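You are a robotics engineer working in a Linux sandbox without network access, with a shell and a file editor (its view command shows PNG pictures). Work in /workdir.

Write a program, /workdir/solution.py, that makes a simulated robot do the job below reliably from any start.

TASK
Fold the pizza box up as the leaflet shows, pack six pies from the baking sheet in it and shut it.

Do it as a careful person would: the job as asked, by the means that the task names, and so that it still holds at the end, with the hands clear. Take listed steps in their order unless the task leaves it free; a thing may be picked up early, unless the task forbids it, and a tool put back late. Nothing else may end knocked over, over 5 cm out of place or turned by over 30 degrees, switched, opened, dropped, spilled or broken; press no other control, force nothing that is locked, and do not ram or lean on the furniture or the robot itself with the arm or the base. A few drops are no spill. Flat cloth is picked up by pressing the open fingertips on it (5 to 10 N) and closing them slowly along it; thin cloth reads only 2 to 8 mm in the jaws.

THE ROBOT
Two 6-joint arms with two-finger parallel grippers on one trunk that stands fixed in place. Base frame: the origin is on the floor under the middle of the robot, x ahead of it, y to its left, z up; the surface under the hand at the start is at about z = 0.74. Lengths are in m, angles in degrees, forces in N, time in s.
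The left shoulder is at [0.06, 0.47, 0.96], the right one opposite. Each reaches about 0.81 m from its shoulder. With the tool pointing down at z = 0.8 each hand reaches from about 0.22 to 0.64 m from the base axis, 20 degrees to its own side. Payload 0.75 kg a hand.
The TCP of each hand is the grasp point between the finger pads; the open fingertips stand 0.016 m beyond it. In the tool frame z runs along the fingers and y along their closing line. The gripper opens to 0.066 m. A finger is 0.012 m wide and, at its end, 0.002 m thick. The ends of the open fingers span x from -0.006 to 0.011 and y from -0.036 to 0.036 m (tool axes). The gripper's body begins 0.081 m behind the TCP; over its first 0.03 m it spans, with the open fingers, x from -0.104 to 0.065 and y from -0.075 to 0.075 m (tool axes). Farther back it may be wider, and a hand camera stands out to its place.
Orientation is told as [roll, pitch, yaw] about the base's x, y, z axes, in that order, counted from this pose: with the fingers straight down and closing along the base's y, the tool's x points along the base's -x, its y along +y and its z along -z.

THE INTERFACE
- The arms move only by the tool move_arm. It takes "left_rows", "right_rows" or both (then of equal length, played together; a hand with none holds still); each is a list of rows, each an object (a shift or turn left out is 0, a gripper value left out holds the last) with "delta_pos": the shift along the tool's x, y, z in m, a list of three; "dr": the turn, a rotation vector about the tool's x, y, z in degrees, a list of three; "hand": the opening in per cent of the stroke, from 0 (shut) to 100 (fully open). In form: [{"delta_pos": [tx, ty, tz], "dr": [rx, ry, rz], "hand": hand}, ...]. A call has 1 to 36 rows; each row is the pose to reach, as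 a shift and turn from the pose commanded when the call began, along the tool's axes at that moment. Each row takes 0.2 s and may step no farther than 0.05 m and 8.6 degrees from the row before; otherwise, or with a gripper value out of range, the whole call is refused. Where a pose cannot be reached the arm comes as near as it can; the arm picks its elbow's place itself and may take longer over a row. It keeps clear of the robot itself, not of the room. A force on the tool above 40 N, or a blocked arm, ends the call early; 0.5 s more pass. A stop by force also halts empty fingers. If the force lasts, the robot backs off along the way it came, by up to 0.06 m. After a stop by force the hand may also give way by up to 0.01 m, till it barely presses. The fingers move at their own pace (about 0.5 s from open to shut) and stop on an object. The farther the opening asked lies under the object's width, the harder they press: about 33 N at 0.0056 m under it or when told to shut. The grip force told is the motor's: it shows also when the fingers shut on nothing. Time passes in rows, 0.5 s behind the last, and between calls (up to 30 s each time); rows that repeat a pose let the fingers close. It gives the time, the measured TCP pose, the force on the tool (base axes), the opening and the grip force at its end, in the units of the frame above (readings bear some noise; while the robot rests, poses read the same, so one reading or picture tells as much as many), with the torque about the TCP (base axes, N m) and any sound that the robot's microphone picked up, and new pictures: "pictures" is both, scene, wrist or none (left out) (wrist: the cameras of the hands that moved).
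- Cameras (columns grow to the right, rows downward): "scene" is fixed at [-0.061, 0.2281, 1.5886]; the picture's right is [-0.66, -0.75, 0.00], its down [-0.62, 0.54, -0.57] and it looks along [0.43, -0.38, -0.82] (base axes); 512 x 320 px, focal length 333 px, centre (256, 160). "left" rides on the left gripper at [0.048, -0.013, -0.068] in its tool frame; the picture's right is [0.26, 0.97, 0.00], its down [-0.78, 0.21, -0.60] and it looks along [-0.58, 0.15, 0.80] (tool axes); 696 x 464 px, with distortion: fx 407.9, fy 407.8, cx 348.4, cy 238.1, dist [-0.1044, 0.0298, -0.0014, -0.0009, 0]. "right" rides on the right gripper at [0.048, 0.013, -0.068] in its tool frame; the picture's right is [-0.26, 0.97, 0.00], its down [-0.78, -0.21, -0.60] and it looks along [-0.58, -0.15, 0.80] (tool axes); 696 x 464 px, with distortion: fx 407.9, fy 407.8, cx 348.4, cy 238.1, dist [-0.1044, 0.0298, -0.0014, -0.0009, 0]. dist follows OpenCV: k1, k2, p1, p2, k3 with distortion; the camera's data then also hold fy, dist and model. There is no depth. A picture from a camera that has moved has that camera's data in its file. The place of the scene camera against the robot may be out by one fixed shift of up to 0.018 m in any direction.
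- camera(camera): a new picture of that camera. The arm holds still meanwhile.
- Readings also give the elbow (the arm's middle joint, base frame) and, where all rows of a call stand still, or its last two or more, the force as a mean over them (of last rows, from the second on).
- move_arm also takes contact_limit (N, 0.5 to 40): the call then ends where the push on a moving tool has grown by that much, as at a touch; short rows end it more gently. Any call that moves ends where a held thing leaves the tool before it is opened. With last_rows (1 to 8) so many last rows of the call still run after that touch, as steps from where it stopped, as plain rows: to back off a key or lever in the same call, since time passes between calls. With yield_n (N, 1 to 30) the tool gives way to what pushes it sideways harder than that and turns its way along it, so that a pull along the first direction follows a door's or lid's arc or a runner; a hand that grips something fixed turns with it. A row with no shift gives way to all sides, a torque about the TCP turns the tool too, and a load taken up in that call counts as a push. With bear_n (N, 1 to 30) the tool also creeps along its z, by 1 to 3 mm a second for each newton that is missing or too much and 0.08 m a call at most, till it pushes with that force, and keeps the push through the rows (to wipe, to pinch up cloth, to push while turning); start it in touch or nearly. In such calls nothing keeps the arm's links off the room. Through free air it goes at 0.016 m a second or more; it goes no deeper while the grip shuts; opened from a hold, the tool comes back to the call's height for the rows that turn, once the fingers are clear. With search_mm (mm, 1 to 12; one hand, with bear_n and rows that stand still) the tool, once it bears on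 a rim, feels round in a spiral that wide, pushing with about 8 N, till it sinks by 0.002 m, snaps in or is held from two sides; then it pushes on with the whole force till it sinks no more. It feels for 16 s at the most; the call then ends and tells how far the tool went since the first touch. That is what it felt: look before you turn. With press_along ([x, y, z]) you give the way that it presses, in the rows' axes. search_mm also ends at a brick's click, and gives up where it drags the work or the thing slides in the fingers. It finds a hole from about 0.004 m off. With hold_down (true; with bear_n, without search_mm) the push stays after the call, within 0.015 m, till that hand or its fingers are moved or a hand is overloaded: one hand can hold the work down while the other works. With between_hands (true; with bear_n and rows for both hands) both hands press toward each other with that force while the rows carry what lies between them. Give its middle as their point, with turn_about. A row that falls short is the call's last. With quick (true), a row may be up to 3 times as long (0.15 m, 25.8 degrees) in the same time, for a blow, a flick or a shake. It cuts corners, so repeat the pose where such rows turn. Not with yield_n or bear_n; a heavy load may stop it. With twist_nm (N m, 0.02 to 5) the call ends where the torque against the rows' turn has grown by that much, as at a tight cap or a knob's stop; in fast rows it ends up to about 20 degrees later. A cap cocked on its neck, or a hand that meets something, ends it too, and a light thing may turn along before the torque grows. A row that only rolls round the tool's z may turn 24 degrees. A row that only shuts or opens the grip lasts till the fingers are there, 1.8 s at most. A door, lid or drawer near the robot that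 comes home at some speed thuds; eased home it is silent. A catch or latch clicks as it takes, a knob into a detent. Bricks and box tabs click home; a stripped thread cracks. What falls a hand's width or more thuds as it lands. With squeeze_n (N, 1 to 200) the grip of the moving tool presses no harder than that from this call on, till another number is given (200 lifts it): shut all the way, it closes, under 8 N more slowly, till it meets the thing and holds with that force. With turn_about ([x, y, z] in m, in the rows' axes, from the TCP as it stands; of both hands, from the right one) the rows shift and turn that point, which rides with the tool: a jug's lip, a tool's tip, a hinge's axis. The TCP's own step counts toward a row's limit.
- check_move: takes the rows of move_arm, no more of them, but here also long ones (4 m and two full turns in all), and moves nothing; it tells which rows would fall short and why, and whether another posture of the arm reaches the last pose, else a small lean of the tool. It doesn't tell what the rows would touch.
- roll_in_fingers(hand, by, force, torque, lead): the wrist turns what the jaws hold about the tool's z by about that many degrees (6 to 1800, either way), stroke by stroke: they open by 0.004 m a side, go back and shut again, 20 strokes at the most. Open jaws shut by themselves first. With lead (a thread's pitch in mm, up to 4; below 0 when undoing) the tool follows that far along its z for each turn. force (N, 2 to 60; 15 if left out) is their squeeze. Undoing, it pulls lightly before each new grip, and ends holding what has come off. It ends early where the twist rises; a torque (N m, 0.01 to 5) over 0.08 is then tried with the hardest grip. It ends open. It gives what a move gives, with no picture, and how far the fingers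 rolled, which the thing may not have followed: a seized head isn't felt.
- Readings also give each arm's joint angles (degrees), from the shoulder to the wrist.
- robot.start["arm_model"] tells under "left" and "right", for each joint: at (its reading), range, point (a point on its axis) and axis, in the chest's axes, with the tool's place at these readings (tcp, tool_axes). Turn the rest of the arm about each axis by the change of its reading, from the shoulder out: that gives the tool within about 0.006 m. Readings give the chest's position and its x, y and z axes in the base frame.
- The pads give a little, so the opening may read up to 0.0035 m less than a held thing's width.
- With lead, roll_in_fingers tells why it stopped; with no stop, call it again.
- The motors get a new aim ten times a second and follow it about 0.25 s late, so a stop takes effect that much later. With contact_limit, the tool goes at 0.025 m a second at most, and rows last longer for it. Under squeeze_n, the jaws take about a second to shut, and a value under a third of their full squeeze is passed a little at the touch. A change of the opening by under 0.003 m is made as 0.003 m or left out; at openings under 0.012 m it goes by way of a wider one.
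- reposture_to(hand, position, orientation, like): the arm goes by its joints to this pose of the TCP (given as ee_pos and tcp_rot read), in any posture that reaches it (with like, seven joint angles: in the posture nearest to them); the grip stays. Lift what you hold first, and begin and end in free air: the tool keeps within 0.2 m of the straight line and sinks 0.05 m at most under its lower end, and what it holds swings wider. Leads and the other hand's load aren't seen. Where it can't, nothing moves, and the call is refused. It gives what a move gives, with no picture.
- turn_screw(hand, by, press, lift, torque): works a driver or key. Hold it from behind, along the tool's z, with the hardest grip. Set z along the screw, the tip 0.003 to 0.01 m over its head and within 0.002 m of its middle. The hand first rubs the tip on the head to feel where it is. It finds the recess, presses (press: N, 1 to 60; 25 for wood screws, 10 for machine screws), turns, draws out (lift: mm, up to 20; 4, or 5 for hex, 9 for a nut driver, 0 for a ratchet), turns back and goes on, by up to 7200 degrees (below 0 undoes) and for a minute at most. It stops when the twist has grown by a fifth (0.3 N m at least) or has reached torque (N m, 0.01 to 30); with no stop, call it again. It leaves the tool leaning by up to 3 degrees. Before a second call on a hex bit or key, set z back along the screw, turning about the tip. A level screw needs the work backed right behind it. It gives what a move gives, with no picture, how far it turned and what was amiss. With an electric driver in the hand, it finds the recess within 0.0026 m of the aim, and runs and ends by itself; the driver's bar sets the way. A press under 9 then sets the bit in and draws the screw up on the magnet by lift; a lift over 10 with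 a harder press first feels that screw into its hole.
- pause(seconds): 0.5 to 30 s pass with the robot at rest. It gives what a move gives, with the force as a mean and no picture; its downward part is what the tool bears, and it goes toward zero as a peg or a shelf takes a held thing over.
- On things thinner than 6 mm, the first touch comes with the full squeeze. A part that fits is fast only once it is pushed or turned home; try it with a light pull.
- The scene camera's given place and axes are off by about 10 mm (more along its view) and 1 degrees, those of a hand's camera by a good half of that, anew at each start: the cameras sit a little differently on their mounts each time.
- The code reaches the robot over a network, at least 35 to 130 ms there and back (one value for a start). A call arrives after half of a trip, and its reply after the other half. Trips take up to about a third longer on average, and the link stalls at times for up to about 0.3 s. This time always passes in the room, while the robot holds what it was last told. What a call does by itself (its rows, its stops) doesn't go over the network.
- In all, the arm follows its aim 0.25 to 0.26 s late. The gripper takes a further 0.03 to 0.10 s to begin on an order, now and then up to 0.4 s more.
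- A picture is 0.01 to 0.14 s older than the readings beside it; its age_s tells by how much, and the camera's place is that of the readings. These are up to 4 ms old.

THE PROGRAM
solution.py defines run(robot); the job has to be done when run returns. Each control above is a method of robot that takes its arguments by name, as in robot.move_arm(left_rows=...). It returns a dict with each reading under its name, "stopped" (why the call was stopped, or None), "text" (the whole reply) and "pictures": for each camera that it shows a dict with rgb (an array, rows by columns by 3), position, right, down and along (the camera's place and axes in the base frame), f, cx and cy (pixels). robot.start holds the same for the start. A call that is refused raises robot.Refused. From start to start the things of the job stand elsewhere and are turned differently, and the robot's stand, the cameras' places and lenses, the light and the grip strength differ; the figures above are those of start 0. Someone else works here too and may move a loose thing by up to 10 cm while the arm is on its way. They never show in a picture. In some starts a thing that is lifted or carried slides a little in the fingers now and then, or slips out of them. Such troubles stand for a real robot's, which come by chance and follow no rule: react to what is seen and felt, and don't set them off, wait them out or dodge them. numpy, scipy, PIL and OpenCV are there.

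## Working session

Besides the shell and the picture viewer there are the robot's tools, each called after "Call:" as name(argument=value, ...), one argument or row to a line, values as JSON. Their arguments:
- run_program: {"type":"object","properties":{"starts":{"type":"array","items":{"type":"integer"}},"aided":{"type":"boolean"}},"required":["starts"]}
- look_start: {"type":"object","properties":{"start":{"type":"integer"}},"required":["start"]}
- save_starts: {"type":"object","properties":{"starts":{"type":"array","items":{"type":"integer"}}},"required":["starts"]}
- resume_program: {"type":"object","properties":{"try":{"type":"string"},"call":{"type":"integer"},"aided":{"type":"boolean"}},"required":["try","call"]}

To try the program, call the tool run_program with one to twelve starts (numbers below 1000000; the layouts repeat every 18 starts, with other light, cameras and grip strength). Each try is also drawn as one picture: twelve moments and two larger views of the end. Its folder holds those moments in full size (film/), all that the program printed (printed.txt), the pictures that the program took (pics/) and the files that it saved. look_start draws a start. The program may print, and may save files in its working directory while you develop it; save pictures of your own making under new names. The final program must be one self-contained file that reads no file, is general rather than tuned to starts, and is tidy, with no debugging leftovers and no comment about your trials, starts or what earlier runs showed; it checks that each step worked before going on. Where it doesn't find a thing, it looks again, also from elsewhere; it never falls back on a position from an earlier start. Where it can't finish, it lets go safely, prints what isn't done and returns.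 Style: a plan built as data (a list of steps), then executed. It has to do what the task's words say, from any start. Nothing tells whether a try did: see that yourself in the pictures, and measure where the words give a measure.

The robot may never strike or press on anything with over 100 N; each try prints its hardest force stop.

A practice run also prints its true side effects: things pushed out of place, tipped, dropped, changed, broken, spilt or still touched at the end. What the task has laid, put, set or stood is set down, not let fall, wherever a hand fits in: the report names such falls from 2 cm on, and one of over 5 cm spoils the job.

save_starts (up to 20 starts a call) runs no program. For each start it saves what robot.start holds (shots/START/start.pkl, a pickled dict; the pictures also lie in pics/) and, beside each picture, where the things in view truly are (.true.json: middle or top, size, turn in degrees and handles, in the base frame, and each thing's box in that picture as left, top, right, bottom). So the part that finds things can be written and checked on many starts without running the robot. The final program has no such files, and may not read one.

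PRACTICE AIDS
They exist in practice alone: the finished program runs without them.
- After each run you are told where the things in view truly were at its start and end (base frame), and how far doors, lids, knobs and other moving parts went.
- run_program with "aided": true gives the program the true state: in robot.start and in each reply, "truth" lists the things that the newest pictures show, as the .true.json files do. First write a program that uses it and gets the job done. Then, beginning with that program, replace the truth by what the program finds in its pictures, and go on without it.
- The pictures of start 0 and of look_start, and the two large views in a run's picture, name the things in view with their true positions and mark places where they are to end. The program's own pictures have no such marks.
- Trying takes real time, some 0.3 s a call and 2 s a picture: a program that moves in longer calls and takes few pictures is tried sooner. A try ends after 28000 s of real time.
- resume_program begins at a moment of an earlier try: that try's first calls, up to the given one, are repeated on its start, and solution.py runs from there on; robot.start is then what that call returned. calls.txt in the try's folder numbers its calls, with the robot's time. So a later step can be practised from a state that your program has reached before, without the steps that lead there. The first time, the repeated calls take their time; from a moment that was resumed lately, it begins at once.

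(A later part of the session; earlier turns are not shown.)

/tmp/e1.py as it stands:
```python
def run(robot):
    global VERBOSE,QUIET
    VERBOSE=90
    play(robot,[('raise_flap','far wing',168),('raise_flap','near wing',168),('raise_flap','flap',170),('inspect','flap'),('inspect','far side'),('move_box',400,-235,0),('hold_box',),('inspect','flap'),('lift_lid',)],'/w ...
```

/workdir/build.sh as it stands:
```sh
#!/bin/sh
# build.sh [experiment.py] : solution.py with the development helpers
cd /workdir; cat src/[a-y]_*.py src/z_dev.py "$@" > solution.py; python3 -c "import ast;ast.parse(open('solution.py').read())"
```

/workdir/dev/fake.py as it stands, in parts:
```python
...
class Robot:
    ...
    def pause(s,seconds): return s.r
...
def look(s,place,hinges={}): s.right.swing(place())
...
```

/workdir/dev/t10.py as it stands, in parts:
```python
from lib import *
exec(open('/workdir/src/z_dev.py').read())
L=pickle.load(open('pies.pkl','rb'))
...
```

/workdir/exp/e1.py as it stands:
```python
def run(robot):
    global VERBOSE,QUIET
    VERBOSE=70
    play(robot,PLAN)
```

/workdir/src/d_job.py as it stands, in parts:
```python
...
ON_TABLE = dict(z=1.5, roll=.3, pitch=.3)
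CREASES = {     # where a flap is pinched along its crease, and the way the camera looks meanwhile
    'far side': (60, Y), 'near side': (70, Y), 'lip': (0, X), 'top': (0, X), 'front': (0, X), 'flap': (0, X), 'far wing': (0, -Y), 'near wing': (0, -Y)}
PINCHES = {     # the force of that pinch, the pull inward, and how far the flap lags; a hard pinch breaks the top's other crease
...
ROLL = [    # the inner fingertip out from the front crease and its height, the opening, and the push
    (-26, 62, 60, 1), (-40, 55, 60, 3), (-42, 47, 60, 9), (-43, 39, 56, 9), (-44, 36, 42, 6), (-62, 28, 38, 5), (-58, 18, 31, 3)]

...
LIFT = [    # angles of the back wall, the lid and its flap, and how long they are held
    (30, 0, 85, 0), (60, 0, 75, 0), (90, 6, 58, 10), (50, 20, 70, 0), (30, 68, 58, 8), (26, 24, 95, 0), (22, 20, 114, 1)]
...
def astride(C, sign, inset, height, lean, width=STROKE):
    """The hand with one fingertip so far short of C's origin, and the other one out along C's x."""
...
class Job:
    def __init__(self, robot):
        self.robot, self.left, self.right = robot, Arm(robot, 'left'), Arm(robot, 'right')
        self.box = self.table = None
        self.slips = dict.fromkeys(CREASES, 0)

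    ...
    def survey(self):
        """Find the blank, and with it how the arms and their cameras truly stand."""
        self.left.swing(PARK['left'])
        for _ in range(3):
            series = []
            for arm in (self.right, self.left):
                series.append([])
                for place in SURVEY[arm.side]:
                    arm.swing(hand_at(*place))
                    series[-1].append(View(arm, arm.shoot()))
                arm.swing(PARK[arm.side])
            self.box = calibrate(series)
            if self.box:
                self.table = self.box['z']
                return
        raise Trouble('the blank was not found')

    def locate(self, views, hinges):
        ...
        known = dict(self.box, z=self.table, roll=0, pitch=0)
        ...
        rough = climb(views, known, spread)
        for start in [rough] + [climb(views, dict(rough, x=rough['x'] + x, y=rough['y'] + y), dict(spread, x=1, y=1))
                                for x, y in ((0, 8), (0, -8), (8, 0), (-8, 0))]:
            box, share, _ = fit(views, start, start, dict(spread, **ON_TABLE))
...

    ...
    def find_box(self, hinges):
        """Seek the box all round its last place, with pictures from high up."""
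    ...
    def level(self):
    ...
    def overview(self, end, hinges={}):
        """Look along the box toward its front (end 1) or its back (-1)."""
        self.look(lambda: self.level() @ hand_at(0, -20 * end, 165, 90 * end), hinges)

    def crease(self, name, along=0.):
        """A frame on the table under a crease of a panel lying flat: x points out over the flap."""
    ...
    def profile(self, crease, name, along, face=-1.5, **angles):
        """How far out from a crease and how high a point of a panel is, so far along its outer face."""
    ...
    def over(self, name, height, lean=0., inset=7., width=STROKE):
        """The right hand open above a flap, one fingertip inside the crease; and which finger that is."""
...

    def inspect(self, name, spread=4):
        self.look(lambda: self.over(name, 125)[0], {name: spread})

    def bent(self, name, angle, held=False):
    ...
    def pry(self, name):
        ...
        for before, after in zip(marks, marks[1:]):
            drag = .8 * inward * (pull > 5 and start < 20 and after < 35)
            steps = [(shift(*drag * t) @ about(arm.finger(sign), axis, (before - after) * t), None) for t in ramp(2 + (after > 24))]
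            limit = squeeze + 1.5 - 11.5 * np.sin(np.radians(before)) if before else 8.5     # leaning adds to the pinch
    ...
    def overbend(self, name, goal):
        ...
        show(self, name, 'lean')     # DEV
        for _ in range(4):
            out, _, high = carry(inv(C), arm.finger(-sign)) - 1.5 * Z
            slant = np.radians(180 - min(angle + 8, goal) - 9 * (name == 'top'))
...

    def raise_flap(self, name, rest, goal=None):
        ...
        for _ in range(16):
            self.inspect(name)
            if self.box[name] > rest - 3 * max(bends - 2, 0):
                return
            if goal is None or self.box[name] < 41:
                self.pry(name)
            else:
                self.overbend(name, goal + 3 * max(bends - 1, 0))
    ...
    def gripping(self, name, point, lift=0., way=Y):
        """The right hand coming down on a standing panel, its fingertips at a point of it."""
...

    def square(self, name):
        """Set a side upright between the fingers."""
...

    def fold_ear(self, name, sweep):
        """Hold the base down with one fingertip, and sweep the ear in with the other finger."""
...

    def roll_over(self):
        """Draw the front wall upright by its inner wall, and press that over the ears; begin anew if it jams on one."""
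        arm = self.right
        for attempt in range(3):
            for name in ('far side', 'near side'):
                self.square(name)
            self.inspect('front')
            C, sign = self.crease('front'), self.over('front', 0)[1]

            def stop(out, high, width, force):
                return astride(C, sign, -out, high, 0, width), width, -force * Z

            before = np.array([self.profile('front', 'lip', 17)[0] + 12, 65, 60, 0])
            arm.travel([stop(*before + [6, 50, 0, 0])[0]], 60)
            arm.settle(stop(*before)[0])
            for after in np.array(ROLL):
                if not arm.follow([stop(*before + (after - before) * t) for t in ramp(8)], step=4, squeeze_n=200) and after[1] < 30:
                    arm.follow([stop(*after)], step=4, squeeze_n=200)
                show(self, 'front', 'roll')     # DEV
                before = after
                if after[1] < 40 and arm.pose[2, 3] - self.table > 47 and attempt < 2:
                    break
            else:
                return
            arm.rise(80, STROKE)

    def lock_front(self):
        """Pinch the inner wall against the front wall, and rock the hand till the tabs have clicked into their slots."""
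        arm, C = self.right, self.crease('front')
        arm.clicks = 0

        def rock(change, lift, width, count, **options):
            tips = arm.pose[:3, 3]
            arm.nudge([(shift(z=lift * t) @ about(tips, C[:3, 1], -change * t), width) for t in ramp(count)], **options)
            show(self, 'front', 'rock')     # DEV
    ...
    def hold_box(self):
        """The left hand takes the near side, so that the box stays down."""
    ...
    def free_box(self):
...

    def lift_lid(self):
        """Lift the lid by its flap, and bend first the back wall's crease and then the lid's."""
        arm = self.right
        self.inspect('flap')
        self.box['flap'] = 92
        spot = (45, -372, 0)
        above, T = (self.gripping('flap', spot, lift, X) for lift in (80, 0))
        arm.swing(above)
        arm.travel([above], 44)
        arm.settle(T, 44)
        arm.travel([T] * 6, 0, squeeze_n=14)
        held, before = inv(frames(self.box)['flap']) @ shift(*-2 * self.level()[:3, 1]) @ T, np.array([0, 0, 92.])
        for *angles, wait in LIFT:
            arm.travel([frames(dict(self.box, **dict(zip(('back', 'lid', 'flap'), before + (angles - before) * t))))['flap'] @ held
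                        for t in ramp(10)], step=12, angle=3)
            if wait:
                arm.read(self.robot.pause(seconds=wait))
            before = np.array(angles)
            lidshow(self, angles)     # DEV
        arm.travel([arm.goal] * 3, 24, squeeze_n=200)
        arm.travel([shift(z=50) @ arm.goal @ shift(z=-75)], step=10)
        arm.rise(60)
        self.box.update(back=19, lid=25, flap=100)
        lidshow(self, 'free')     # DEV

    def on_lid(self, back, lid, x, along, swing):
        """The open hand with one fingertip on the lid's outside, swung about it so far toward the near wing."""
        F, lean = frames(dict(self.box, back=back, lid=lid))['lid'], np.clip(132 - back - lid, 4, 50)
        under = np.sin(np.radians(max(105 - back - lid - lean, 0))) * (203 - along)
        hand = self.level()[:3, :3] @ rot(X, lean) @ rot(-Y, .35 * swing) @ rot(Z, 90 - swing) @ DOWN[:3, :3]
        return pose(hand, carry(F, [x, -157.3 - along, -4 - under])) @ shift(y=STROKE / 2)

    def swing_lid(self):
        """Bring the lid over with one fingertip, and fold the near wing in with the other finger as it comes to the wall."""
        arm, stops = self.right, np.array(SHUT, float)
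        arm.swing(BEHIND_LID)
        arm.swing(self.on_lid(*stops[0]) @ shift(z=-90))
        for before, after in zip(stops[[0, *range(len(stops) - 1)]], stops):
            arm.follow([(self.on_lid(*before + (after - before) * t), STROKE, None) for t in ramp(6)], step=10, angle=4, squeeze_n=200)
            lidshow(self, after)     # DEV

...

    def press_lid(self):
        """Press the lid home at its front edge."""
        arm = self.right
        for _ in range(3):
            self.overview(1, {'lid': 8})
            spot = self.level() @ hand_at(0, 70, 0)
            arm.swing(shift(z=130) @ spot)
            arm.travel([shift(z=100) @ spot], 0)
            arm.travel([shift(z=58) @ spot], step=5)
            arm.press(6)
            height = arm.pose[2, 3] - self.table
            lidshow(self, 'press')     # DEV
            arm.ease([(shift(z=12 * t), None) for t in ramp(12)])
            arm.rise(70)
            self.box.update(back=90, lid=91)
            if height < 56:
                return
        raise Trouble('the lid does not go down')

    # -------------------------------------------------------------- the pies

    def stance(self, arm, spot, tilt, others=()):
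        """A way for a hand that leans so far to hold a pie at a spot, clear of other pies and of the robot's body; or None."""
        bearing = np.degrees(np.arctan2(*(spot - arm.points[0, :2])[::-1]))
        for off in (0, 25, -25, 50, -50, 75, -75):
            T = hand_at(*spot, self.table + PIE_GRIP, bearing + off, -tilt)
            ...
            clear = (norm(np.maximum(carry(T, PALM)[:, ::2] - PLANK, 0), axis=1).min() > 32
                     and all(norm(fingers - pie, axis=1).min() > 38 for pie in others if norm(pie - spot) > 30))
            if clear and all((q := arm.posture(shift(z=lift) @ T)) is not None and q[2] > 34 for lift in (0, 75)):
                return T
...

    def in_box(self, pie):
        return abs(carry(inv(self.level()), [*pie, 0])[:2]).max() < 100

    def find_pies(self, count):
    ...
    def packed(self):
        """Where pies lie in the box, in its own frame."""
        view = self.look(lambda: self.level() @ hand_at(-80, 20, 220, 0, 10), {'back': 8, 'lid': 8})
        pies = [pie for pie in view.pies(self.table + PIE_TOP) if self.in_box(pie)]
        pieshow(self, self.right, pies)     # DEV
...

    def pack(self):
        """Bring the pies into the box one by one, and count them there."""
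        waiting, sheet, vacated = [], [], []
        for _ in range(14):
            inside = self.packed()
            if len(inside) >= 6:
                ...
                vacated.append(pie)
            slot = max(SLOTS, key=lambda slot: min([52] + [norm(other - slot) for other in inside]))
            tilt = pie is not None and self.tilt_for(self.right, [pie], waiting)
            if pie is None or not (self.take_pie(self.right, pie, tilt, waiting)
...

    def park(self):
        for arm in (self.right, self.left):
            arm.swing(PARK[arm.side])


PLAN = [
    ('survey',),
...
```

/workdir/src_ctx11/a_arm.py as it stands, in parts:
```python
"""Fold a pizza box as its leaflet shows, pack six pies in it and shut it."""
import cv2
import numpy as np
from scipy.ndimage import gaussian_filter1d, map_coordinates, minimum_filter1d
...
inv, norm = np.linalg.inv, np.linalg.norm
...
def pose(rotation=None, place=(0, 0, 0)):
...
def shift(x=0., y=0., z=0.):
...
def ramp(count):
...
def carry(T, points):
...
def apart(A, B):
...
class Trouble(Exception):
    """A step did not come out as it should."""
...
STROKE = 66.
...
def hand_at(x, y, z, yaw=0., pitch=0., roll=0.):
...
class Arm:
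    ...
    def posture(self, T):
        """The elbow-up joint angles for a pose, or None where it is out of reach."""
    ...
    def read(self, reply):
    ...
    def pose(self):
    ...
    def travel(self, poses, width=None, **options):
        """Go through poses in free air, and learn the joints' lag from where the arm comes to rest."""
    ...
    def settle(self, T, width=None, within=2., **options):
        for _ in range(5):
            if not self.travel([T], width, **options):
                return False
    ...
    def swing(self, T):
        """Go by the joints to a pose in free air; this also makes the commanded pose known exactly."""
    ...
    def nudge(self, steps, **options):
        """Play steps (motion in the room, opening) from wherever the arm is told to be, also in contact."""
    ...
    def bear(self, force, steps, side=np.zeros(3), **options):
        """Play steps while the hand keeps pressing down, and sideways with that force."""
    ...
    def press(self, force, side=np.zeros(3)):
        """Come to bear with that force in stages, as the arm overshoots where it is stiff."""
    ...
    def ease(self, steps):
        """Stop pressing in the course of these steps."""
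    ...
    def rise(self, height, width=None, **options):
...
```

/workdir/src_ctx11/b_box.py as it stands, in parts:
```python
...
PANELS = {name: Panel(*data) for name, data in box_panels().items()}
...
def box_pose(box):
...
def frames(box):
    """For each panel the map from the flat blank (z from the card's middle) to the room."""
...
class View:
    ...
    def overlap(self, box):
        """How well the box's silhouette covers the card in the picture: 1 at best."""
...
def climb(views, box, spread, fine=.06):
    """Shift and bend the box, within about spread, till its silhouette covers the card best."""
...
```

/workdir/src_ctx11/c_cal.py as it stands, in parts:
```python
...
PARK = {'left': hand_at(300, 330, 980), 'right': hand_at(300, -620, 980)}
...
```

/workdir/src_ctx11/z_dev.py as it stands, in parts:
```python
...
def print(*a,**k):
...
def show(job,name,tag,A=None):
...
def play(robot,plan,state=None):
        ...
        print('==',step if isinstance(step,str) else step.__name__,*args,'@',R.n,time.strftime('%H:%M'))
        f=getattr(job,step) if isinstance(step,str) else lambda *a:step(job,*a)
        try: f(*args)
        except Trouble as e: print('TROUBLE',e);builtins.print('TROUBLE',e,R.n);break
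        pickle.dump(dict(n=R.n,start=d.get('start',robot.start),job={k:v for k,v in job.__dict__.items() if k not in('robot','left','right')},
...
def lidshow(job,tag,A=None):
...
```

View /workdir/pics/f.png

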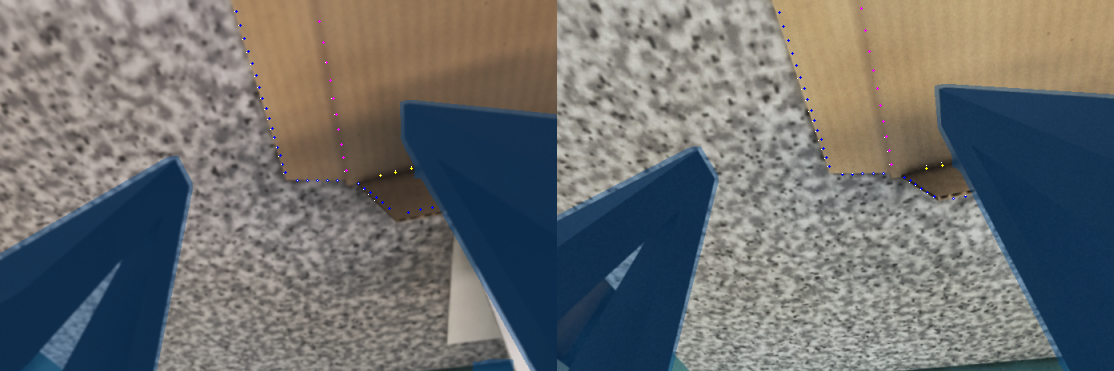

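```bash
cd /workdir; cat dev/st.py | head -30; for s in 17 4 11 3; do echo "--- $s"; python3 dev/st.py 076_start$s roll_over lock_front | cut -c1-140 | awk 'NR>11' | head -24; done
```

```text
# truth at the end of each plan step / per call: st.py RUN a b
from lib import *
from log import calls
import re
run=sys.argv[1];txt=open(f'/workdir/runs/{run}/out.txt').read()
marks={m[1]:int(m[2]) for m in re.finditer(r'== (.*) @ (\d+)',txt)}
a,b=(int(x) if x.isdigit() else [v for k,v in marks.items() if k.startswith(x)][0] for x in sys.argv[2:4])
A=Arm(Fake(pickle.load(open(f'/workdir/shots/{int(run.split("start")[1])%18}/start.pkl','rb'))),'right')
A.offsets=pickle.load(open(sorted(glob.glob(f'/workdir/runs/{run}/state*.pkl'))[0],'rb'))['right']['offsets'];t={};last=''
print(run,a,b)
for d in calls(run):
    t.update(truth(d['reply']))
    if a<d['n']<=b and 'right_ee_pos' in d['reply']:
        A.read(d['reply']);B=inv(shift(t['x'],t['y'],740)@turn(Z,t['yaw']));i,o=sorted((carry(B,A.finger(s)) for s in(1,-1)),key=lambda p:p[1])
        s=f"in{i[1]-106.6:.0f},{i[2]:.0f} out{o[1]-106.6:.0f},{o[2]:.0f} z{A.force[2]:.0f} g{A.grip:.0f} y{t['y']:.0f} {'T%.0f '%t['tilt'] if t['tilt']>1 else ''}W{t['front']:.0f}/{t['top']:.0f}/{t['lip']:.0f} E{t['far front ear']:.0f},{t['near front ear']:.0f} S{t['far side']:.0f},{t['near side']:.0f}"
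        print(d['n'],s,*[n[17:50] if n.startswith('stop') else n[:20] for n in d['notes'] if n!='taken'])
--- 17
498 in13,119 out36,119 z-0 g0 y-338 W47/66/0 E83,82 S85,85
499 in-8,119 out58,118 z0 g0 y-338 W47/66/0 E83,82 S85,85
500 in45,110 out105,110 z-1 g0 y-338 W47/66/0 E83,82 S85,85
501 in39,63 out99,63 z1 g0 y-338 W47/66/0 E83,82 S85,85
502 in4,63 out64,64 z-1 g0 y-364 W58/88/2 E84,84 S84,83
503 in-6,60 out54,60 z2 g0 y-364 W66/93/2 E91,92 S84,83
504 in-12,54 out48,54 z27 g1 y-364 W70/97/10 E91,95 S90,90
505 in-12,54 out46,54 z8 g0 y-364 W70/97/9 E90,94 S90,90 (right hand): the force on the to
506 in-10,124 out55,124 z-4 g0 y-369 W50/75/2 E84,83 S86,85
507 in-35,104 out-35,101 z1 g0 y-369 W50/75/2 E84,83 S86,85
508 in-34,20 out-33,18 z3 g0 y-369 W50/75/2 E84,83 S86,85
509 in-34,20 out-34,20 z-3 g25 y-367 W48/75/2 E89,82 S92,85
510 in-35,21 out-35,19 z-4 g0 y-367 W48/75/2 E83,82 S86,85
511 in-33,89 out-33,87 z-4 g0 y-367 W48/75/2 E83,82 S86,85
512 in-36,104 out-36,102 z-0 g0 y-367 W48/75/2 E83,82 S86,85
513 in-34,21 out-34,23 z2 g0 y-367 W48/75/2 E83,82 S86,85
514 in-34,20 out-34,21 z4 g25 y-366 W48/75/2 E83,89 S86,92
515 in-35,19 out-35,21 z1 g0 y-366 W48/75/2 E83,82 S86,85
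516 in-35,83 out-35,81 z-4 g0 y-366 W48/75/2 E83,82 S86,85
517 in42,119 out66,118 z-1 g0 y-366 W48/75/2 E83,82 S86,85
518 in21,119 out87,119 z0 g0 y-366 W48/75/2 E83,82 S86,85
519 in-135,339 out-129,341 z-3 g0 y-366 W48/75/2 E83,82 S86,85
520 in-135,339 out-129,341 z-3 g0 y-366 W48/75/2 E83,82 S86,85
521 in36,305 out102,304 z-1 g0 y-366 W48/75/2 E83,82 S86,85
--- 4
535 in8,119 out32,119 z-0 g0 y-319 W56/60/0 E86,89 S88,92
536 in-12,120 out54,119 z2 g0 y-319 W56/60/0 E86,89 S88,92
537 in36,113 out96,112 z-0 g0 y-319 W56/60/0 E86,89 S88,92
538 in28,64 out88,64 z2 g0 y-319 W56/60/0 E86,89 S88,92
539 in29,63 out89,63 z-4 g0 y-319 W56/60/0 E86,89 S88,92
540 in31,66 out90,66 z-4 g0 y-319 W56/60/0 E86,89 S88,92
541 in-11,65 out49,65 z-2 g0 y-331 W73/80/1 E88,89 S87,92
542 in-24,58 out36,58 z0 g0 y-332 W83/86/3 E92,89 S87,92
543 in-28,45 out31,45 z9 g0 y-332 W86/94/16 E89,90 S90,92
544 in-31,37 out25,36 z9 g0 y-332 W88/98/24 E90,90 S90,92
545 in-34,37 out6,37 z0 g0 y-328 W88/98/22 E90,90 S90,92
546 in-37,34 out2,34 z4 g3 y-336 W88/98/23 E90,90 S90,92
547 in-29,21 out2,21 z9 g4 y-341 W89/98/47 E90,90 S90,92
--- 11
459 in10,120 out34,120 z-1 g0 y-324 W54/59/0 E83,84 S84,86
460 in-10,120 out55,120 z0 g0 y-324 W54/59/0 E83,84 S84,86
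461 in40,114 out100,113 z-1 g0 y-324 W54/59/0 E83,84 S84,86
462 in33,65 out92,65 z2 g0 y-324 W54/59/0 E83,84 S84,86
463 in35,66 out94,66 z0 g0 y-324 W54/59/0 E83,84 S84,86
464 in-9,64 out51,64 z-1 g0 y-339 W73/81/2 E86,87 S82,84
465 in-21,59 out38,59 z3 g0 y-339 W83/82/4 E101,97 S84,85
466 in-28,49 out32,49 z20 g0 y-339 W89/93/7 E105,101 S92,91
467 in-27,48 out30,48 z33 g2 y-339 W89/90/13 E104,100 S92,91
468 in-35,99 out30,97 z-3 g0 y-344 W57/72/1 E84,85 S84,86
469 in-50,105 out-49,102 z0 g0 y-344 W57/72/1 E84,85 S84,86
470 in-49,21 out-48,19 z2 g0 y-344 W57/72/1 E84,85 S84,86
471 in-47,20 out-47,20 z-3 g32 y-343 W56/72/1 E89,85 S92,86
472 in-47,20 out-47,21 z-1 g0 y-343 W56/71/1 E84,85 S84,86
473 in-49,85 out-49,87 z-4 g0 y-343 W56/71/1 E84,85 S84,86
474 in-51,106 out-51,104 z-2 g0 y-343 W56/71/1 E84,85 S84,86
475 in-48,22 out-47,20 z2 g0 y-343 W56/71/1 E84,85 S84,86
476 in-47,21 out-47,21 z3 g32 y-344 W56/71/1 E84,89 S84,92
477 in-48,22 out-48,20 z-1 g0 y-344 W56/71/1 E83,85 S84,86
478 in-51,85 out-51,83 z-5 g0 y-344 W56/71/1 E83,85 S84,86
479 in30,120 out54,120 z-1 g0 y-344 W56/71/1 E83,85 S84,86
480 in9,120 out75,120 z0 g0 y-344 W56/71/1 E83,85 S84,86
481 in32,114 out91,114 z1 g0 y-344 W56/71/1 E83,85 S84,86
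482 in27,65 out86,65 z2 g0 y-344 W56/71/1 E83,85 S84,86
--- 3
520 in10,118 out34,118 z0 g0 y-333 W55/63/0 E85,85 S86,86
521 in-11,118 out55,118 z-0 g0 y-333 W55/63/0 E85,85 S86,86
522 in35,112 out95,112 z-0 g0 y-333 W55/63/0 E85,85 S86,86
523 in29,64 out89,64 z3 g0 y-333 W55/63/0 E85,85 S86,86
524 in-8,63 out52,63 z-1 g0 y-347 W70/85/1 E87,86 S85,85
525 in-23,57 out37,57 z2 g0 y-347 W81/88/3 E98,99 S86,86
526 in-27,48 out33,48 z19 g1 y-347 W85/94/9 E100,101 S92,92
527 in-26,47 out31,47 z32 g1 y-347 W85/92/14 E99,100 S92,92
528 in-28,98 out37,96 z-4 g0 y-356 W57/77/2 E85,85 S86,86
529 in-46,104 out-45,101 z1 g0 y-356 W57/77/2 E85,85 S86,86
530 in-45,21 out-44,18 z2 g0 y-356 W56/77/2 E85,85 S86,86
531 in-44,19 out-44,20 z0 g30 y-354 W56/77/2 E89,84 S92,85
532 in-44,19 out-44,20 z-0 g0 y-354 W56/77/2 E85,84 S86,85
533 in-45,83 out-44,85 z-4 g0 y-354 W56/77/2 E85,84 S86,85
534 in-47,104 out-47,102 z-2 g0 y-354 W56/77/2 E85,84 S86,85
535 in-45,23 out-44,20 z2 g0 y-354 W56/77/2 E85,84 S86,85
536 in-44,20 out-44,20 z9 g30 y-353 W55/76/2 E85,89 S86,92
537 in-44,21 out-44,19 z-0 g0 y-353 W55/76/2 E85,85 S86,86
538 in-48,82 out-48,81 z-4 g0 y-353 W55/76/2 E85,85 S86,86
539 in32,118 out56,118 z0 g0 y-353 W55/76/2 E85,85 S86,86
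540 in11,119 out77,118 z0 g0 y-353 W55/76/2 E85,85 S86,86
541 in33,108 out93,108 z2 g0 y-353 W55/76/2 E85,85 S86,86
542 in26,65 out86,65 z2 g0 y-353 W55/76/2 E85,85 S86,86
543 in26,63 out86,63 z-3 g0 y-353 W55/76/2 E85,85 S86,86
```

```bash
cd /workdir; cp -r src src_ctx12
python3 - <<'E'
import re
p='/workdir/src/d_job.py';s=open(p).read()
def rep(a,b,n=1):
    global s
    assert s.count(a)==n,(a,s.count(a));s=s.replace(a,b)
rep("""'far side': (60, Y), 'near side': (70, Y), 'lip': (0, X), 'top': (0, X), 'front': (0, X), 'flap': (0, X), 'far wing': (0, -Y), 'near wing': (0, -Y)}""",
"""'far side': (60, Y), 'near side': (70, Y), 'top': (0, X), 'front': (0, X), 'flap': (0, X),
    'far wing': (25, -Y), 'near wing': (-40, -Y)}""")
rep("""    (-26, 62, 60, 1), (-40, 55, 60, 3), (-42, 47, 60, 9), (-43, 39, 56, 9), (-44, 36, 42, 6), (-62, 28, 38, 5), (-58, 18, 31, 3)]""",
"""    [(-24, 63, 60, 1), (-49, 56, 60, 3), (-49, 47, 60, 9), (-48, 39, 58, 9)],
    [(-48, 36, 44, 6), (-64, 28, 38, 5), (-60, 18, 31, 3)]]""")
rep("self.box = self.table = None","self.box = self.table = self.station = self.grasp = None")
# locate: also start from what is known
rep("""        for start in [rough] + [climb(""","""        for start in [known, rough] + [climb(""")
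rep("""                                for x, y in ((0, 8), (0, -8), (8, 0), (-8, 0))]:""","""                                       for x, y in ((0, 8), (0, -8), (8, 0), (-8, 0))]:""")
rep("""    def inspect(self, name, spread=4):
        self.look(lambda: self.over(name, 125)[0], {name: spread})
""","""    def inspect(self, name):
        \"\"\"Look at a flap from above; from inside its crease if it is steep, so that its edge shows against the table.\"\"\"
        inset = 70 if self.box[name] > 65 and name != 'top' else 7
        self.look(lambda: self.over(name, 125, 0, inset)[0], {name: 4})
""")
rep("""            drag = .8 * inward * (pull > 5 and start < 20 and after < 35)
""","""            drag = inward * (1.2 * (before > 18) if name == 'top' else .8 * (pull > 5 and start < 20 and after < 35))
""")
rep("""        for _ in range(4):
            out, _, high""","""        for _ in range(5):
            out, _, high""")
rep("""            self.inspect(name)
            if self.box[name] > rest - 3 * max(bends - 2, 0):
                return
            if goal is None""","""            self.inspect(name)
            if self.box[name] > rest - 2 * max(bends - 1, 0):
                return
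            if self.fetch_box():
                self.inspect(name)
            if goal is None""")
a=s.index("    def square(self, name):");b=s.index("    def fold_ear(")
s=s[:a]+'''    def take_side(self, name, along, height):
        """Take a side between the fingers so high above its crease, and set it upright as they close."""
        arm, spot = self.right, np.sign(PANELS[name].middle[0]) * (PANELS[name].at + height) * X + along * Y
        out, self.box[name] = 9 * self.crease(name)[:3, 0], 94
        arm.swing(shift(*out) @ self.gripping(name, spot, 90))
        arm.travel([shift(*out) @ self.gripping(name, spot, lift) for lift in (70, 0)], 44)
        arm.travel([self.gripping(name, spot)] * 4, 0, squeeze_n=200)
        show(self, name, 'take')     # DEV
        self.box[name] = 88

    def leave_side(self):
        self.right.nudge([(shift(), 26)] * 3)
        self.right.rise(70)

    def move_box(self, x, y, yaw):
        """Take the box by its far side and set it at that place, unless it stands there."""
        self.station = dict(x=x, y=y, yaw=yaw)
        for _ in range(5):
            self.inspect('far side')
            motion = box_pose(dict(self.box, **self.station)) @ inv(box_pose(self.box))
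            far, turned = apart(motion @ self.level(), self.level())
            if far < 12 and turned < 3.5:
                return
            self.take_side('far side', -40, 25)
            self.right.travel([motion @ self.right.pose], step=15, angle=3)
            self.box.update(self.station)
            self.leave_side()
        raise Trouble('the box does not move to its place')

    def fetch_box(self):
        """Bring the box back if it has strayed from where it is worked on. True if it had."""
        if self.station is None:
            return self.fetch_blank()
        strayed = any(abs(self.box[key] - self.station[key]) > limit for key, limit in STRAY.items())
        if strayed:
            self.move_box(**self.station)
        return strayed

    def fetch_blank(self):
        """Slide the flat blank nearer under two fingertips if its far side is hard to reach. True if it was."""
        arm = self.right
        for slid in range(3):
            q = arm.posture(self.over('far side', 125)[0])
            if q is not None and q[2] > 48:
                return slid > 0
            spot = self.level() @ hand_at(-30, -70, 0, 90)
            way = np.array([min(420 - self.box['x'], 0), min(-260 - self.box['y'], 0), 0])
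            arm.swing(shift(z=90) @ spot)
            arm.travel([shift(z=height) @ spot for height in (40, 6)], STROKE, step=12)
            arm.press(14)
            arm.bear(14, [(shift(*way * t), None) for t in ramp(30)])
            arm.ease([(shift(z=12 * t), None) for t in ramp(3)])
            arm.rise(90)
            self.find_box({})
        raise Trouble('the blank does not slide into reach')

'''+s[b:]
rep("""        for _ in range(3):
            C = self.level() @ shift(x * sx""","""        for _ in range(3):
            if self.fetch_box():
                self.overview(sy)
            C = self.level() @ shift(x * sx""")
a=s.index("    def roll_over(self):");b=s.index("    def lock_front(")
s=s[:a]+'''    def roll_over(self):
        """Draw the front wall upright by its inner wall, and press that down over the ears."""
        arm = self.right

        def follow(before, stops, further):
            for after in np.array(stops) - [further, 0, 0, 0]:
                path = [before + (after - before) * t for t in ramp(8)]
                path = [(astride(C, sign, -out, high, 0, width), width, -force * Z) for out, high, width, force in path]
                if not arm.follow(path, step=4, squeeze_n=200) and after[1] < 30:
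                    arm.follow(path[-1:], step=4, squeeze_n=200)
                show(self, 'front', 'roll')     # DEV
                before = after
            return before

        for attempt in range(3):
            for name in ('far side', 'near side'):
                self.take_side(name, 40, 18)
                self.leave_side()
            self.inspect('front')
            C, sign = self.crease('front'), self.over('front', 0)[1]
            here = np.array([self.profile('front', 'lip', 17)[0] + 12, 65, 60, 0])
            arm.travel([astride(C, sign, -here[0] - 6, 115, 0, 60)], 60)
            arm.settle(astride(C, sign, -here[0], 65, 0, 60))
            for further in (0, 9, 18):      # where the box has slid along, the fingertip has too short a lever
                here = follow(here, [(-40, 57, 60, 2)] + ROLL[0][1:] if further else ROLL[0], further)
                height = arm.pose[2, 3] - self.table
                if height < 44:
                    break
            if height < 47 or attempt == 2:
                follow(here, ROLL[1], further)
                return
            arm.rise(80, STROKE)

'''+s[b:]
rep("""CREASES = {""","""STRAY = dict(x=23, y=45, yaw=10)
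CREASES = {""")
a=s.index("PLAN = [")
s=s[:a]+'''WALLS, WING, PACKING = (398, -320, 1), (415, -320, 2), (400, -235, 0)      # where the box stands for the work

PLAN = [
    ('survey',),
    ('fetch_blank',),
    ('raise_flap', 'far side', 87, 153),
    ('move_box', *WALLS),
    ('raise_flap', 'near side', 87, 153),
    ('fold_ear', 'far back ear', 'in'),
    ('fold_ear', 'near back ear', 'in'),
    ('fold_ear', 'far front ear', 'in'),
    ('fold_ear', 'near front ear', 'in'),
    ('move_box', *WALLS),
    ('raise_flap', 'top', 65, 120),
    ('raise_flap', 'front', 50),
    ('roll_over',),
    ('lock_front',),
    ('move_box', *WALLS),
    ('raise_flap', 'far wing', 93, 168),
    ('move_box', *WING),
    ('raise_flap', 'near wing', 51),
    ('move_box', *PACKING),
    ('raise_flap', 'flap', 97, 173),
    ('fold_ear', 'far back ear', 'square'),
    ('fold_ear', 'near back ear', 'square'),
    ('move_box', *PACKING),
    ('hold_box',),
    ('lift_lid',),
    ('free_box',),
    ('pack',),
    ('hold_box',),
    ('swing_lid',),
    ('free_box',),
    ('lower_lid',),
    ('press_lid',),
    ('park',)]
'''
open(p,'w').write(s)
E
cat dev/fake.py
```

```text
# kinematic stand-in: checks the code paths and the reach, with stored pictures
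from lib import *
import sys
exec(open('/workdir/solution.py').read())
import os;os.makedirs('/tmp/fk',exist_ok=True);os.chdir('/tmp/fk')
class Robot:
    class Refused(Exception): pass
    def __init__(s):
        s.start=pickle.load(open('/workdir/shots/0/start.pkl','rb'));s.A={k:Arm(s,k) for k in('left','right')};s.r=dict(s.start,truth=[]);s.low=[]
    def put(s,side,T,w=None):
        A=s.A[side];q=A.inverse(T@TIP,A.q)
        if apart(A.forward(q),T@TIP)[0]>1 or (q<A.range[:,0]).any() or (q>A.range[:,1]).any() or q[2]<15: print('!! reach',side,T[:3,3],q)
        if abs(q-A.q).max()>25 and w!='j': print('!! jump',side,A.q,q)
        A.q=q;s.r=dict(s.r);s.r[side+'_ee_pos']=T[:3,3]/1000;s.r[side+'_tcp_rot']=Rot.from_matrix((T@DOWN)[:3,:3]).as_euler('xyz',degrees=True);s.r[side+'_joint angles']=np.insert(q,2,0)
        if w is not None and w!='j': s.r[side+'_gripper_width']=max(w*.00066,.002)
    def move_arm(s,**a):
        for side in s.A:
            rows=a.get(side+'_rows',[]);assert len(rows)<=36;T=s.A[side].forward(s.A[side].q)@inv(TIP);P=np.eye(4)
            for r in rows:
                D=twist(np.r_[r['dr'],np.array(r['delta_pos'])*1000]);f,t=apart(P,D);assert f<50 and t<8.6,(f,t);P=D;s.put(side,T@D,r.get('hand'))
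        return s.r
    def reposture_to(s,hand,position,orientation,like):
        s.A[hand].q=np.array(like)[JOINTS];s.put(hand,pose(Rot.from_euler('xyz',orientation,degrees=True).as_matrix(),np.array(position)*1000)@DOWN,'j');return s.r
    def pause(s,seconds): return s.r
    def camera(s,camera): return s.r
def survey(s): s.box=flat_box(368,-277,-2);s.table=740
def look(s,place,hinges={}): s.right.swing(place())
Robot.text=''
Job.survey=survey;Job.look=look;show=show if len(sys.argv)>1 else lambda *a:0
Job.pack=lambda s:0;Job.lock_front=lambda s:s.box.update(front=90,top=81,lip=98);lidshow=lambda *a:0
def raise_flap(s,n,rest,a=0):
    s.inspect(n);s.box[n]=13;s.pry(n);s.box[n]=60
    if a>100: s.overbend(n,a)
Job.raise_flap=raise_flap
if __name__=='__main__': run(Robot())
```

```bash
cd /workdir; for s in 4 14; do awk '/== hold_box/,0' runs/076_start$s/out.txt | grep -v -e "pies" -e "grip" -e " put " | cut -c1-175 | awk -v s=$s 's==4 || /look|down|press|#/'; done
```

```text
== hold_box @ 968 19:12
   hold 46 [-103.8   55.    37.9] 1.9 [  5.1 -12.   14.4]
== lift_lid @ 976 19:12
 look81 sh0.54 ov0.96 at 398,-238,3 err[-4.2 -1.3 -0.2  0.5] flap=104/102.9
   [30, 0, 85] tip [  46. -320.  140.] F [ 1.  0. -7.] w2 x=402 y=-237 yaw=2 tilt=1 lid=13 flap=82 far wing=99 
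   [60, 0, 75] tip [  45. -226.  229.] F [-5. -3. -2.] w2 x=402 y=-237 yaw=2 tilt=1 lid=13 flap=73 far wing=99 
   [90, 6, 58] tip [ 46. -75. 260.] F [-4. -5.  0.] w2 x=402 y=-237 yaw=2 tilt=1 lid=9 flap=59 far wing=99 near wing=60 
   [50, 20, 70] tip [  45. -200.  242.] F [ 7.  4. -0.] w2 x=402 y=-237 yaw=2 tilt=1 lid=4 flap=74 far wing=99 
   [30, 68, 58] tip [  48. -113.  239.] F [-2. -3.  5.] w3 x=401 y=-237 yaw=2 tilt=0 lid=54 flap=67 far wing=99 
   [26, 24, 95] tip [  44. -272.  189.] F [ 6.  3. -1.] w2 x=401 y=-237 yaw=2 tilt=1 lid=21 flap=95 far wing=99 
   [22, 20, 114] tip [  44. -294.  160.] F [1. 0. 1.] w2 x=401 y=-238 yaw=2 tilt=1 lid=19 flap=114 far wing=99 near wing=60 
   free tip [  47. -223.  302.] F [-0.  0. -4.] w24 x=401 y=-237 yaw=2 tilt=0 flap=104 far wing=99 
== free_box @ 1003 19:14
== pack @ 1007 19:15
 look82 sh0.83 ov0.88 at 399,-235,2 err[-2.3  0.7  0.4 -0.4] back=20/None lid=23/None
 look86 sh0.84 ov0.88 at 398,-235,2 err[-2.5  0.8  1.  -0.3] back=22/23.0 lid=17/None
 look89 sh0.82 ov0.87 at 399,-235,2 err[-2.3  0.5  1.1 -0.3] back=22/23.0 lid=15/None
 look92 sh0.86 ov0.86 at 399,-240,2 err[-1.9 -3.5  0.6 -0.3] back=22/23.0 lid=23/None
 look95 sh0.83 ov0.86 at 398,-235,2 err[-2.5  0.9  1.5 -0.3] back=21/None lid=20/None
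 look98 sh0.86 ov0.85 at 399,-235,2 err[-1.9  1.3  1.  -0.3] back=21/None lid=19/None
 look101 sh0.84 ov0.85 at 399,-235,2 err[-2.3  1.3  1.2 -0.4] back=21/None lid=18/None
== hold_box @ 1196 19:21
   hold 46 [-102.8   53.    38.7] 1.9 [ 4.2 -8.7 14.3]
== swing_lid @ 1204 19:21
   [ 15.  15. -70. 165.   0.] tip [-102. -309.   79.] F [ 1. -1.  2.] w66 x=400 y=-235 yaw=2 tilt=0 lid=19 flap=103 near wing=60 
   [ 25.  22. -70. 165.   0.] tip [-102. -273.  140.] F [ 4. -4. -2.] w66 x=400 y=-235 yaw=2 tilt=0 lid=21 flap=103 near wing=60 
   [ 40.  28. -75. 150.   0.] tip [-107. -207.  175.] F [ 4. -3. -1.] w66 x=400 y=-235 yaw=2 tilt=0 lid=27 flap=103 near wing=60 
   [ 60.  42. -85. 120.   0.] tip [-116. -112.  169.] F [ 0. -1. -3.] w66 x=400 y=-235 yaw=2 tilt=0 lid=38 flap=103 near wing=60 
   [ 68.  50. -87.  95.   0.] tip [-120.  -85.  135.] F [-4. -3.  1.] w66 x=400 y=-235 yaw=2 tilt=0 lid=42 near wing=60 
   [ 68.  50. -87.  95.  42.] tip [-109.  -62.  139.] F [6. 3. 0.] w66 x=400 y=-235 yaw=2 tilt=0 lid=42 flap=103 near wing=60 
   [ 68.  50. -46.  95.  42.] tip [-74. -61. 132.] F [-8. -1. -0.] w66 x=400 y=-234 yaw=2 tilt=0 lid=43 flap=103 near wing=95 
   [ 76.  57. -46.  92.  42.] tip [-73. -36. 115.] F [-7. -4.  1.] w66 x=400 y=-234 yaw=2 tilt=0 lid=49 flap=103 near wing=98 
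   [ 82.  64. -46.  88.  42.] tip [-73. -19.  99.] F [-8. -5.  4.] w66 x=401 y=-234 yaw=2 tilt=0 lid=53 flap=103 near wing=98 
   [ 82.  64. -78.  88.  42.] tip [-100.  -19.  103.] F [ 5.  4. -2.] w66 x=401 y=-234 yaw=2 tilt=0 lid=51 near wing=88 
== free_box @ 1226 19:22
== lower_lid @ 1230 19:22
   down tip [-104.  -22.   55.] F [2. 2. 5.] w66 x=398 y=-232 yaw=1 tilt=0 back=90 lid=83 flap=103 near wing=88 
== press_lid @ 1236 19:23
 look102 sh0.74 ov0.96 at 396,-222,-8 err lid=84/79.2
   press tip [-3. 69. 45.] F [ 2.  2. 13.] w0 lid=92 flap=103 far wing=99 near wing=88 
== park @ 1246 19:23
== end @ 1248
 look78 sh0.62 ov0.99 at 391,-237,1 err[ 2.1  3.  -0.6  0.9] flap=101/99.1
 look79 sh0.88 ov0.91 at 387,-236,0 err[0.1 0.9 0.4 1.1] back=19/None lid=25/None
 look82 sh0.90 ov0.91 at 387,-236,0 err[0.4 0.9 0.4 1. ] back=20/None lid=20/None
 look84 sh0.88 ov0.91 at 387,-235,-0 err[0.4 1.6 0.6 1. ] back=18/19.8 lid=26/None
 look88 sh0.92 ov0.90 at 387,-236,0 err[-0.2  0.9  0.3  1.1] back=19/19.8 lid=25/None
 look91 sh0.87 ov0.91 at 387,-235,0 err[0.3 1.6 0.2 1. ] back=19/None lid=26/None
 look94 sh0.88 ov0.89 at 387,-237,0 err[ 0.5 -0.2  0.9  1.1] back=18/None lid=29/None
 look97 sh0.87 ov0.89 at 387,-235,0 err[0.1 1.8 0.4 1. ] back=19/None lid=26/None
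 look100 sh0.88 ov0.88 at 387,-236,-0 err[0.5 0.9 0.  1. ] back=20/None lid=24/None
   down tip [-103.  -20.   53.] F [2. 2. 5.] w66 x=385 y=-234 yaw=0 tilt=0 back=89 lid=89 near wing=88 
== press_lid @ 1127 19:17
 look101 sh0.80 ov0.90 at 375,-235,-0 err lid=83/90.4
   press tip [-1. 69. 48.] F [ 2.  1. 10.] w0 back=89 lid=93 flap=99 far wing=99 near wing=88 
```

```bash
cd /workdir; python3 - <<'E'
p='/workdir/src/d_job.py';s=open(p).read()
def rep(a,b,n=1):
    global s
    assert s.count(a)==n,(a,s.count(a));s=s.replace(a,b)
rep("'far wing', 93, 168","'far wing', 95, 168")
a=s.index("    def lift_lid(self):");b=s.index("    def on_lid(")
s=s[:a]+'''    def lift_lid(self):
        """Lift the lid by its flap, and bend first the back wall's crease and then the lid's."""
        arm, spot = self.right, (45, -372, 0)
        before = np.array([self.box['back'], self.box['lid'], 92.])
        self.box['flap'] = 92
        above, T = (self.gripping('flap', spot, lift, X) for lift in (80, 0))
        arm.swing(above)
        arm.travel([above], 44)
        arm.settle(T, 44)
        arm.travel([T] * 6, 0, squeeze_n=14)
        held = inv(frames(self.box)['flap']) @ shift(*-2 * self.level()[:3, 1]) @ T
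        for *angles, wait in LIFT:
            path = [dict(self.box, **dict(zip(('back', 'lid', 'flap'), before + (angles - before) * t))) for t in ramp(10)]
            if not arm.travel([frames(box)['flap'] @ held for box in path], step=12, angle=3) and arm.width < .8:
                break
            if wait:
                arm.read(self.robot.pause(seconds=wait))
            before = np.array(angles)
            lidshow(self, angles)     # DEV
        arm.travel([arm.goal] * 3, 24, squeeze_n=200)
        arm.travel([shift(z=50) @ arm.goal @ shift(z=-75)], step=10)
        arm.rise(60)
        self.box.update(back=19, lid=25, flap=100)
        lidshow(self, 'free')     # DEV

    def raise_back(self):
        """Break the creases of the back wall and of the lid, which then stays half open."""
        for _ in range(3):
            self.inspect('flap')
            self.hold_box()
            self.lift_lid()
            self.free_box()
            self.look_inside()
            if self.box['back'] > 11 and self.box['lid'] > 8:
                return
        raise Trouble('the back wall does not stay up')

    def look_inside(self):
        return self.look(lambda: self.level() @ hand_at(-80, 20, 220, 0, 10), {'back': 8, 'lid': 8})

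'''+s[b:]
a=s.index("    def press_lid(self):");b=s.index("    # -------------------------------------------------------------- the pies")
s=s[:a]+'''    def press_lid(self):
        """Press the lid home at its front edge, and see that it stays there with its wings and flap inside."""
        arm, height = self.right, np.inf
        for _ in range(4):
            view = self.overview(1, {'lid': 8})
            if height < 56 and self.box['back'] + self.box['lid'] > 168:
                break
            spot = self.level() @ hand_at(0, 70, 0)
            arm.swing(shift(z=130) @ spot)
            arm.travel([shift(z=100) @ spot], 0)
            arm.travel([shift(z=58) @ spot], step=5)
            arm.press(6)
            height = arm.pose[2, 3] - self.table
            lidshow(self, 'press')     # DEV
            arm.ease([(shift(z=12 * t), None) for t in ramp(12)])
            arm.rise(70)
            self.box.update(back=90, lid=90)
        else:
            raise Trouble('the lid does not stay down')
        for name in ('near wing', 'far wing', 'flap'):
            print('   out?', name, view.overlap(dict(self.box, **{name: 15})) - view.overlap(self.box))     # DEV
            if view.overlap(dict(self.box, **{name: 15})) > view.overlap(self.box) + .01:
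                raise Trouble(f'the {name} is left outside')

'''+s[b:]
rep("""        self.look(lambda: self.level() @ hand_at(0, -20 * end, 165, 90 * end), hinges)""","""        return self.look(lambda: self.level() @ hand_at(0, -20 * end, 165, 90 * end), hinges)""")
rep("""        view = self.look(lambda: self.level() @ hand_at(-80, 20, 220, 0, 10), {'back': 8, 'lid': 8})
        pies = [pie for pie in view.pies(""","""        pies = [pie for pie in self.look_inside().pies(""")
rep("""                     and all(norm(fingers - pie, axis=1).min() > 38 for pie in others if norm(pie - spot) > 30))""",
"""                     and all(norm(fingers - pie, axis=1).min() > 38 for pie in others if norm(pie - spot) > 30)
                     and not any(self.in_box(finger, 114) for finger in fingers))""")
rep("""    def in_box(self, pie):
        return abs(carry(inv(self.level()), [*pie, 0])[:2]).max() < 100
""","""    def in_box(self, spot, reach=100):
        return abs(carry(inv(self.level()), [*spot, 0])[:2]).max() < reach
""")
rep("""    def pack(self):""","""    def free_slot(self, inside):
        \"\"\"The next place in the box with room for a pie and the fingers; any other if a stray pie is in the way.\"\"\"
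        def room(slot):
            return min([1] + [max(norm((other - slot) / [52, 66]), abs(other - slot)[0] / 50) for other in inside])
        return max(SLOTS + [(x, y) for y in range(-60, 51, 10) for x in range(-63, 64, 9)], key=room)

    def pack(self):""")
rep("""            slot = max(SLOTS, key=lambda slot: min([52] + [norm(other - slot) for other in inside]))
""","""            slot = self.free_slot(inside)
""")
rep("""        for _ in range(14):
            inside""","""        for _ in range(18):
            inside""")
rep("""    def park(self):
        for arm in (self.right, self.left):
            arm.swing(PARK[arm.side])
""","""    # -------------------------------------------------------------- the plan

    def withdraw(self):
        \"\"\"Open both hands and take them up and out of the way.\"\"\"
        for arm in (self.right, self.left):
            with suppress(Trouble, self.robot.Refused):
                if apart(arm.pose, PARK[arm.side])[0] > 40:
                    arm.nudge([(shift(), arm.width + 25)] * 3, squeeze_n=200)
                    arm.rise(np.clip(930 - arm.pose[2, 3], 1, 120))
                    arm.swing(PARK[arm.side])

    def do(self, step, *details):
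        \"\"\"Carry out a step. One that begins with a look of its own gets a second go.\"\"\"
        try:
            getattr(self, step)(*details)
        except (Trouble, self.robot.Refused) as trouble:
            print('   again:', trouble)     # DEV
            if step not in ('raise_flap', 'move_box', 'fold_ear', 'raise_back', 'pack', 'press_lid'):
                raise
            self.withdraw()
            self.find_box({})
            if step != 'press_lid':
                self.fetch_box()
            getattr(self, step)(*details)
""")
rep("""    ('hold_box',),
    ('lift_lid',),
    ('free_box',),
    ('pack',),
    ('hold_box',),""","""    ('raise_back',),
    ('pack',),
    ('move_box', *PACKING),
    ('hold_box',),""")
rep("""    ('park',)]
""","""    ('withdraw',)]


def run(robot):
    job = Job(robot)
    for index, step in enumerate(PLAN):
        try:
            job.do(*step)
        except Exception as trouble:
            job.withdraw()
            print(f'Stopped: {trouble}. Not done:', ', '.join(' '.join(map(str, rest[:2])) for rest in PLAN[index:]))
            return
    print('The box is folded, packed and shut.')
""")
open(p,'w').write(s)
p='/workdir/src/a_arm.py';s=open(p).read()
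rep("import cv2\n","from contextlib import suppress\n\nimport cv2\n")
open(p,'w').write(s)
p='/workdir/src/z_dev.py';s=open(p).read()
rep("f=getattr(job,step) if isinstance(step,str) else","f=(lambda *a:job.do(step,*a)) if isinstance(step,str) else")
rep("except Trouble as e:","except (Trouble,robot.Refused) as e:")
open(p,'w').write(s)
E
python3 - <<'E'
import numpy as np
from numpy.linalg import norm
SLOTS = [(-57, -39), (57, -39), (0, -60), (57, 41), (-57, 41), (0, 19)]
def free_slot(inside):
    def room(slot):
        return min([1] + [max(norm((other - slot) / [52, 66]), abs(other - slot)[0] / 50) for other in inside])
    return max(SLOTS + [(x, y) for y in range(-60, 51, 10) for x in range(-63, 64, 9)], key=room)
rng=np.random.default_rng(0)
for k in range(6):
    ins=[] if k<3 else [rng.uniform(-60,60,2)];o=[]
    while len(ins)<6:
        s=free_slot(ins);o.append((s,round(min([99]+[norm(i-s) for i in ins]))));ins.append(np.array(s)+rng.normal(0,3,2))
    print(np.round(ins[0]),o)
E
```

```text
[-57. -39.] [((-57, -39), 99), ((57, -39), 99), ((0, -60), 60), ((57, 41), 80), ((-57, 41), 80), ((0, 19), 62)]
[-64. -40.] [((-57, -39), 99), ((57, -39), 99), ((0, -60), 56), ((57, 41), 82), ((-57, 41), 81), ((0, 19), 63)]
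[-54. -39.] [((-57, -39), 99), ((57, -39), 99), ((0, -60), 58), ((57, 41), 83), ((-57, 41), 80), ((0, 19), 58)]
[-2. 47.] [((-57, -39), 99), ((57, -39), 99), ((0, -60), 59), ((57, 41), 59), ((-57, 41), 56)]
[-50.  40.] [((-57, -39), 79), ((57, -39), 99), ((0, -60), 59), ((57, 41), 78), ((0, 19), 54)]
[-11. -36.] [((57, -39), 69), ((57, 41), 82), ((-57, 41), 90), ((-63, -60), 57), ((0, 30), 54)]
```

```bash
cd /workdir; sed -i 's/^def look(s,place,hinges={}): s.right.swing(place())/class V_:\n    overlap=lambda s,b:0\ndef look(s,place,hinges={}): s.right.swing(place());return V_()/; s/^Job.pack=lambda s:0/Job.find_box=lambda s,h:0;Job.pack=lambda s:0/' dev/fake.py; ./build.sh exp/e1.py; rm -f /tmp/fk/*; cd dev; python3 fake.py 2>&1 | tail -5; cut -c1-150 /tmp/fk/out.txt | grep -v "^==" | head -30; grep -c == /tmp/fk/out.txt
```

```text
TROUBLE the lid does not stay down 565
   hold 46 [-110.    70.2   40.3] 2.0 [0.5 0.  0.3]
   hold 46 [-110.6   70.5   38.9] 2.0 [0.5 0.  0.3]
   again: the lid does not stay down
TROUBLE the lid does not stay down
32
```

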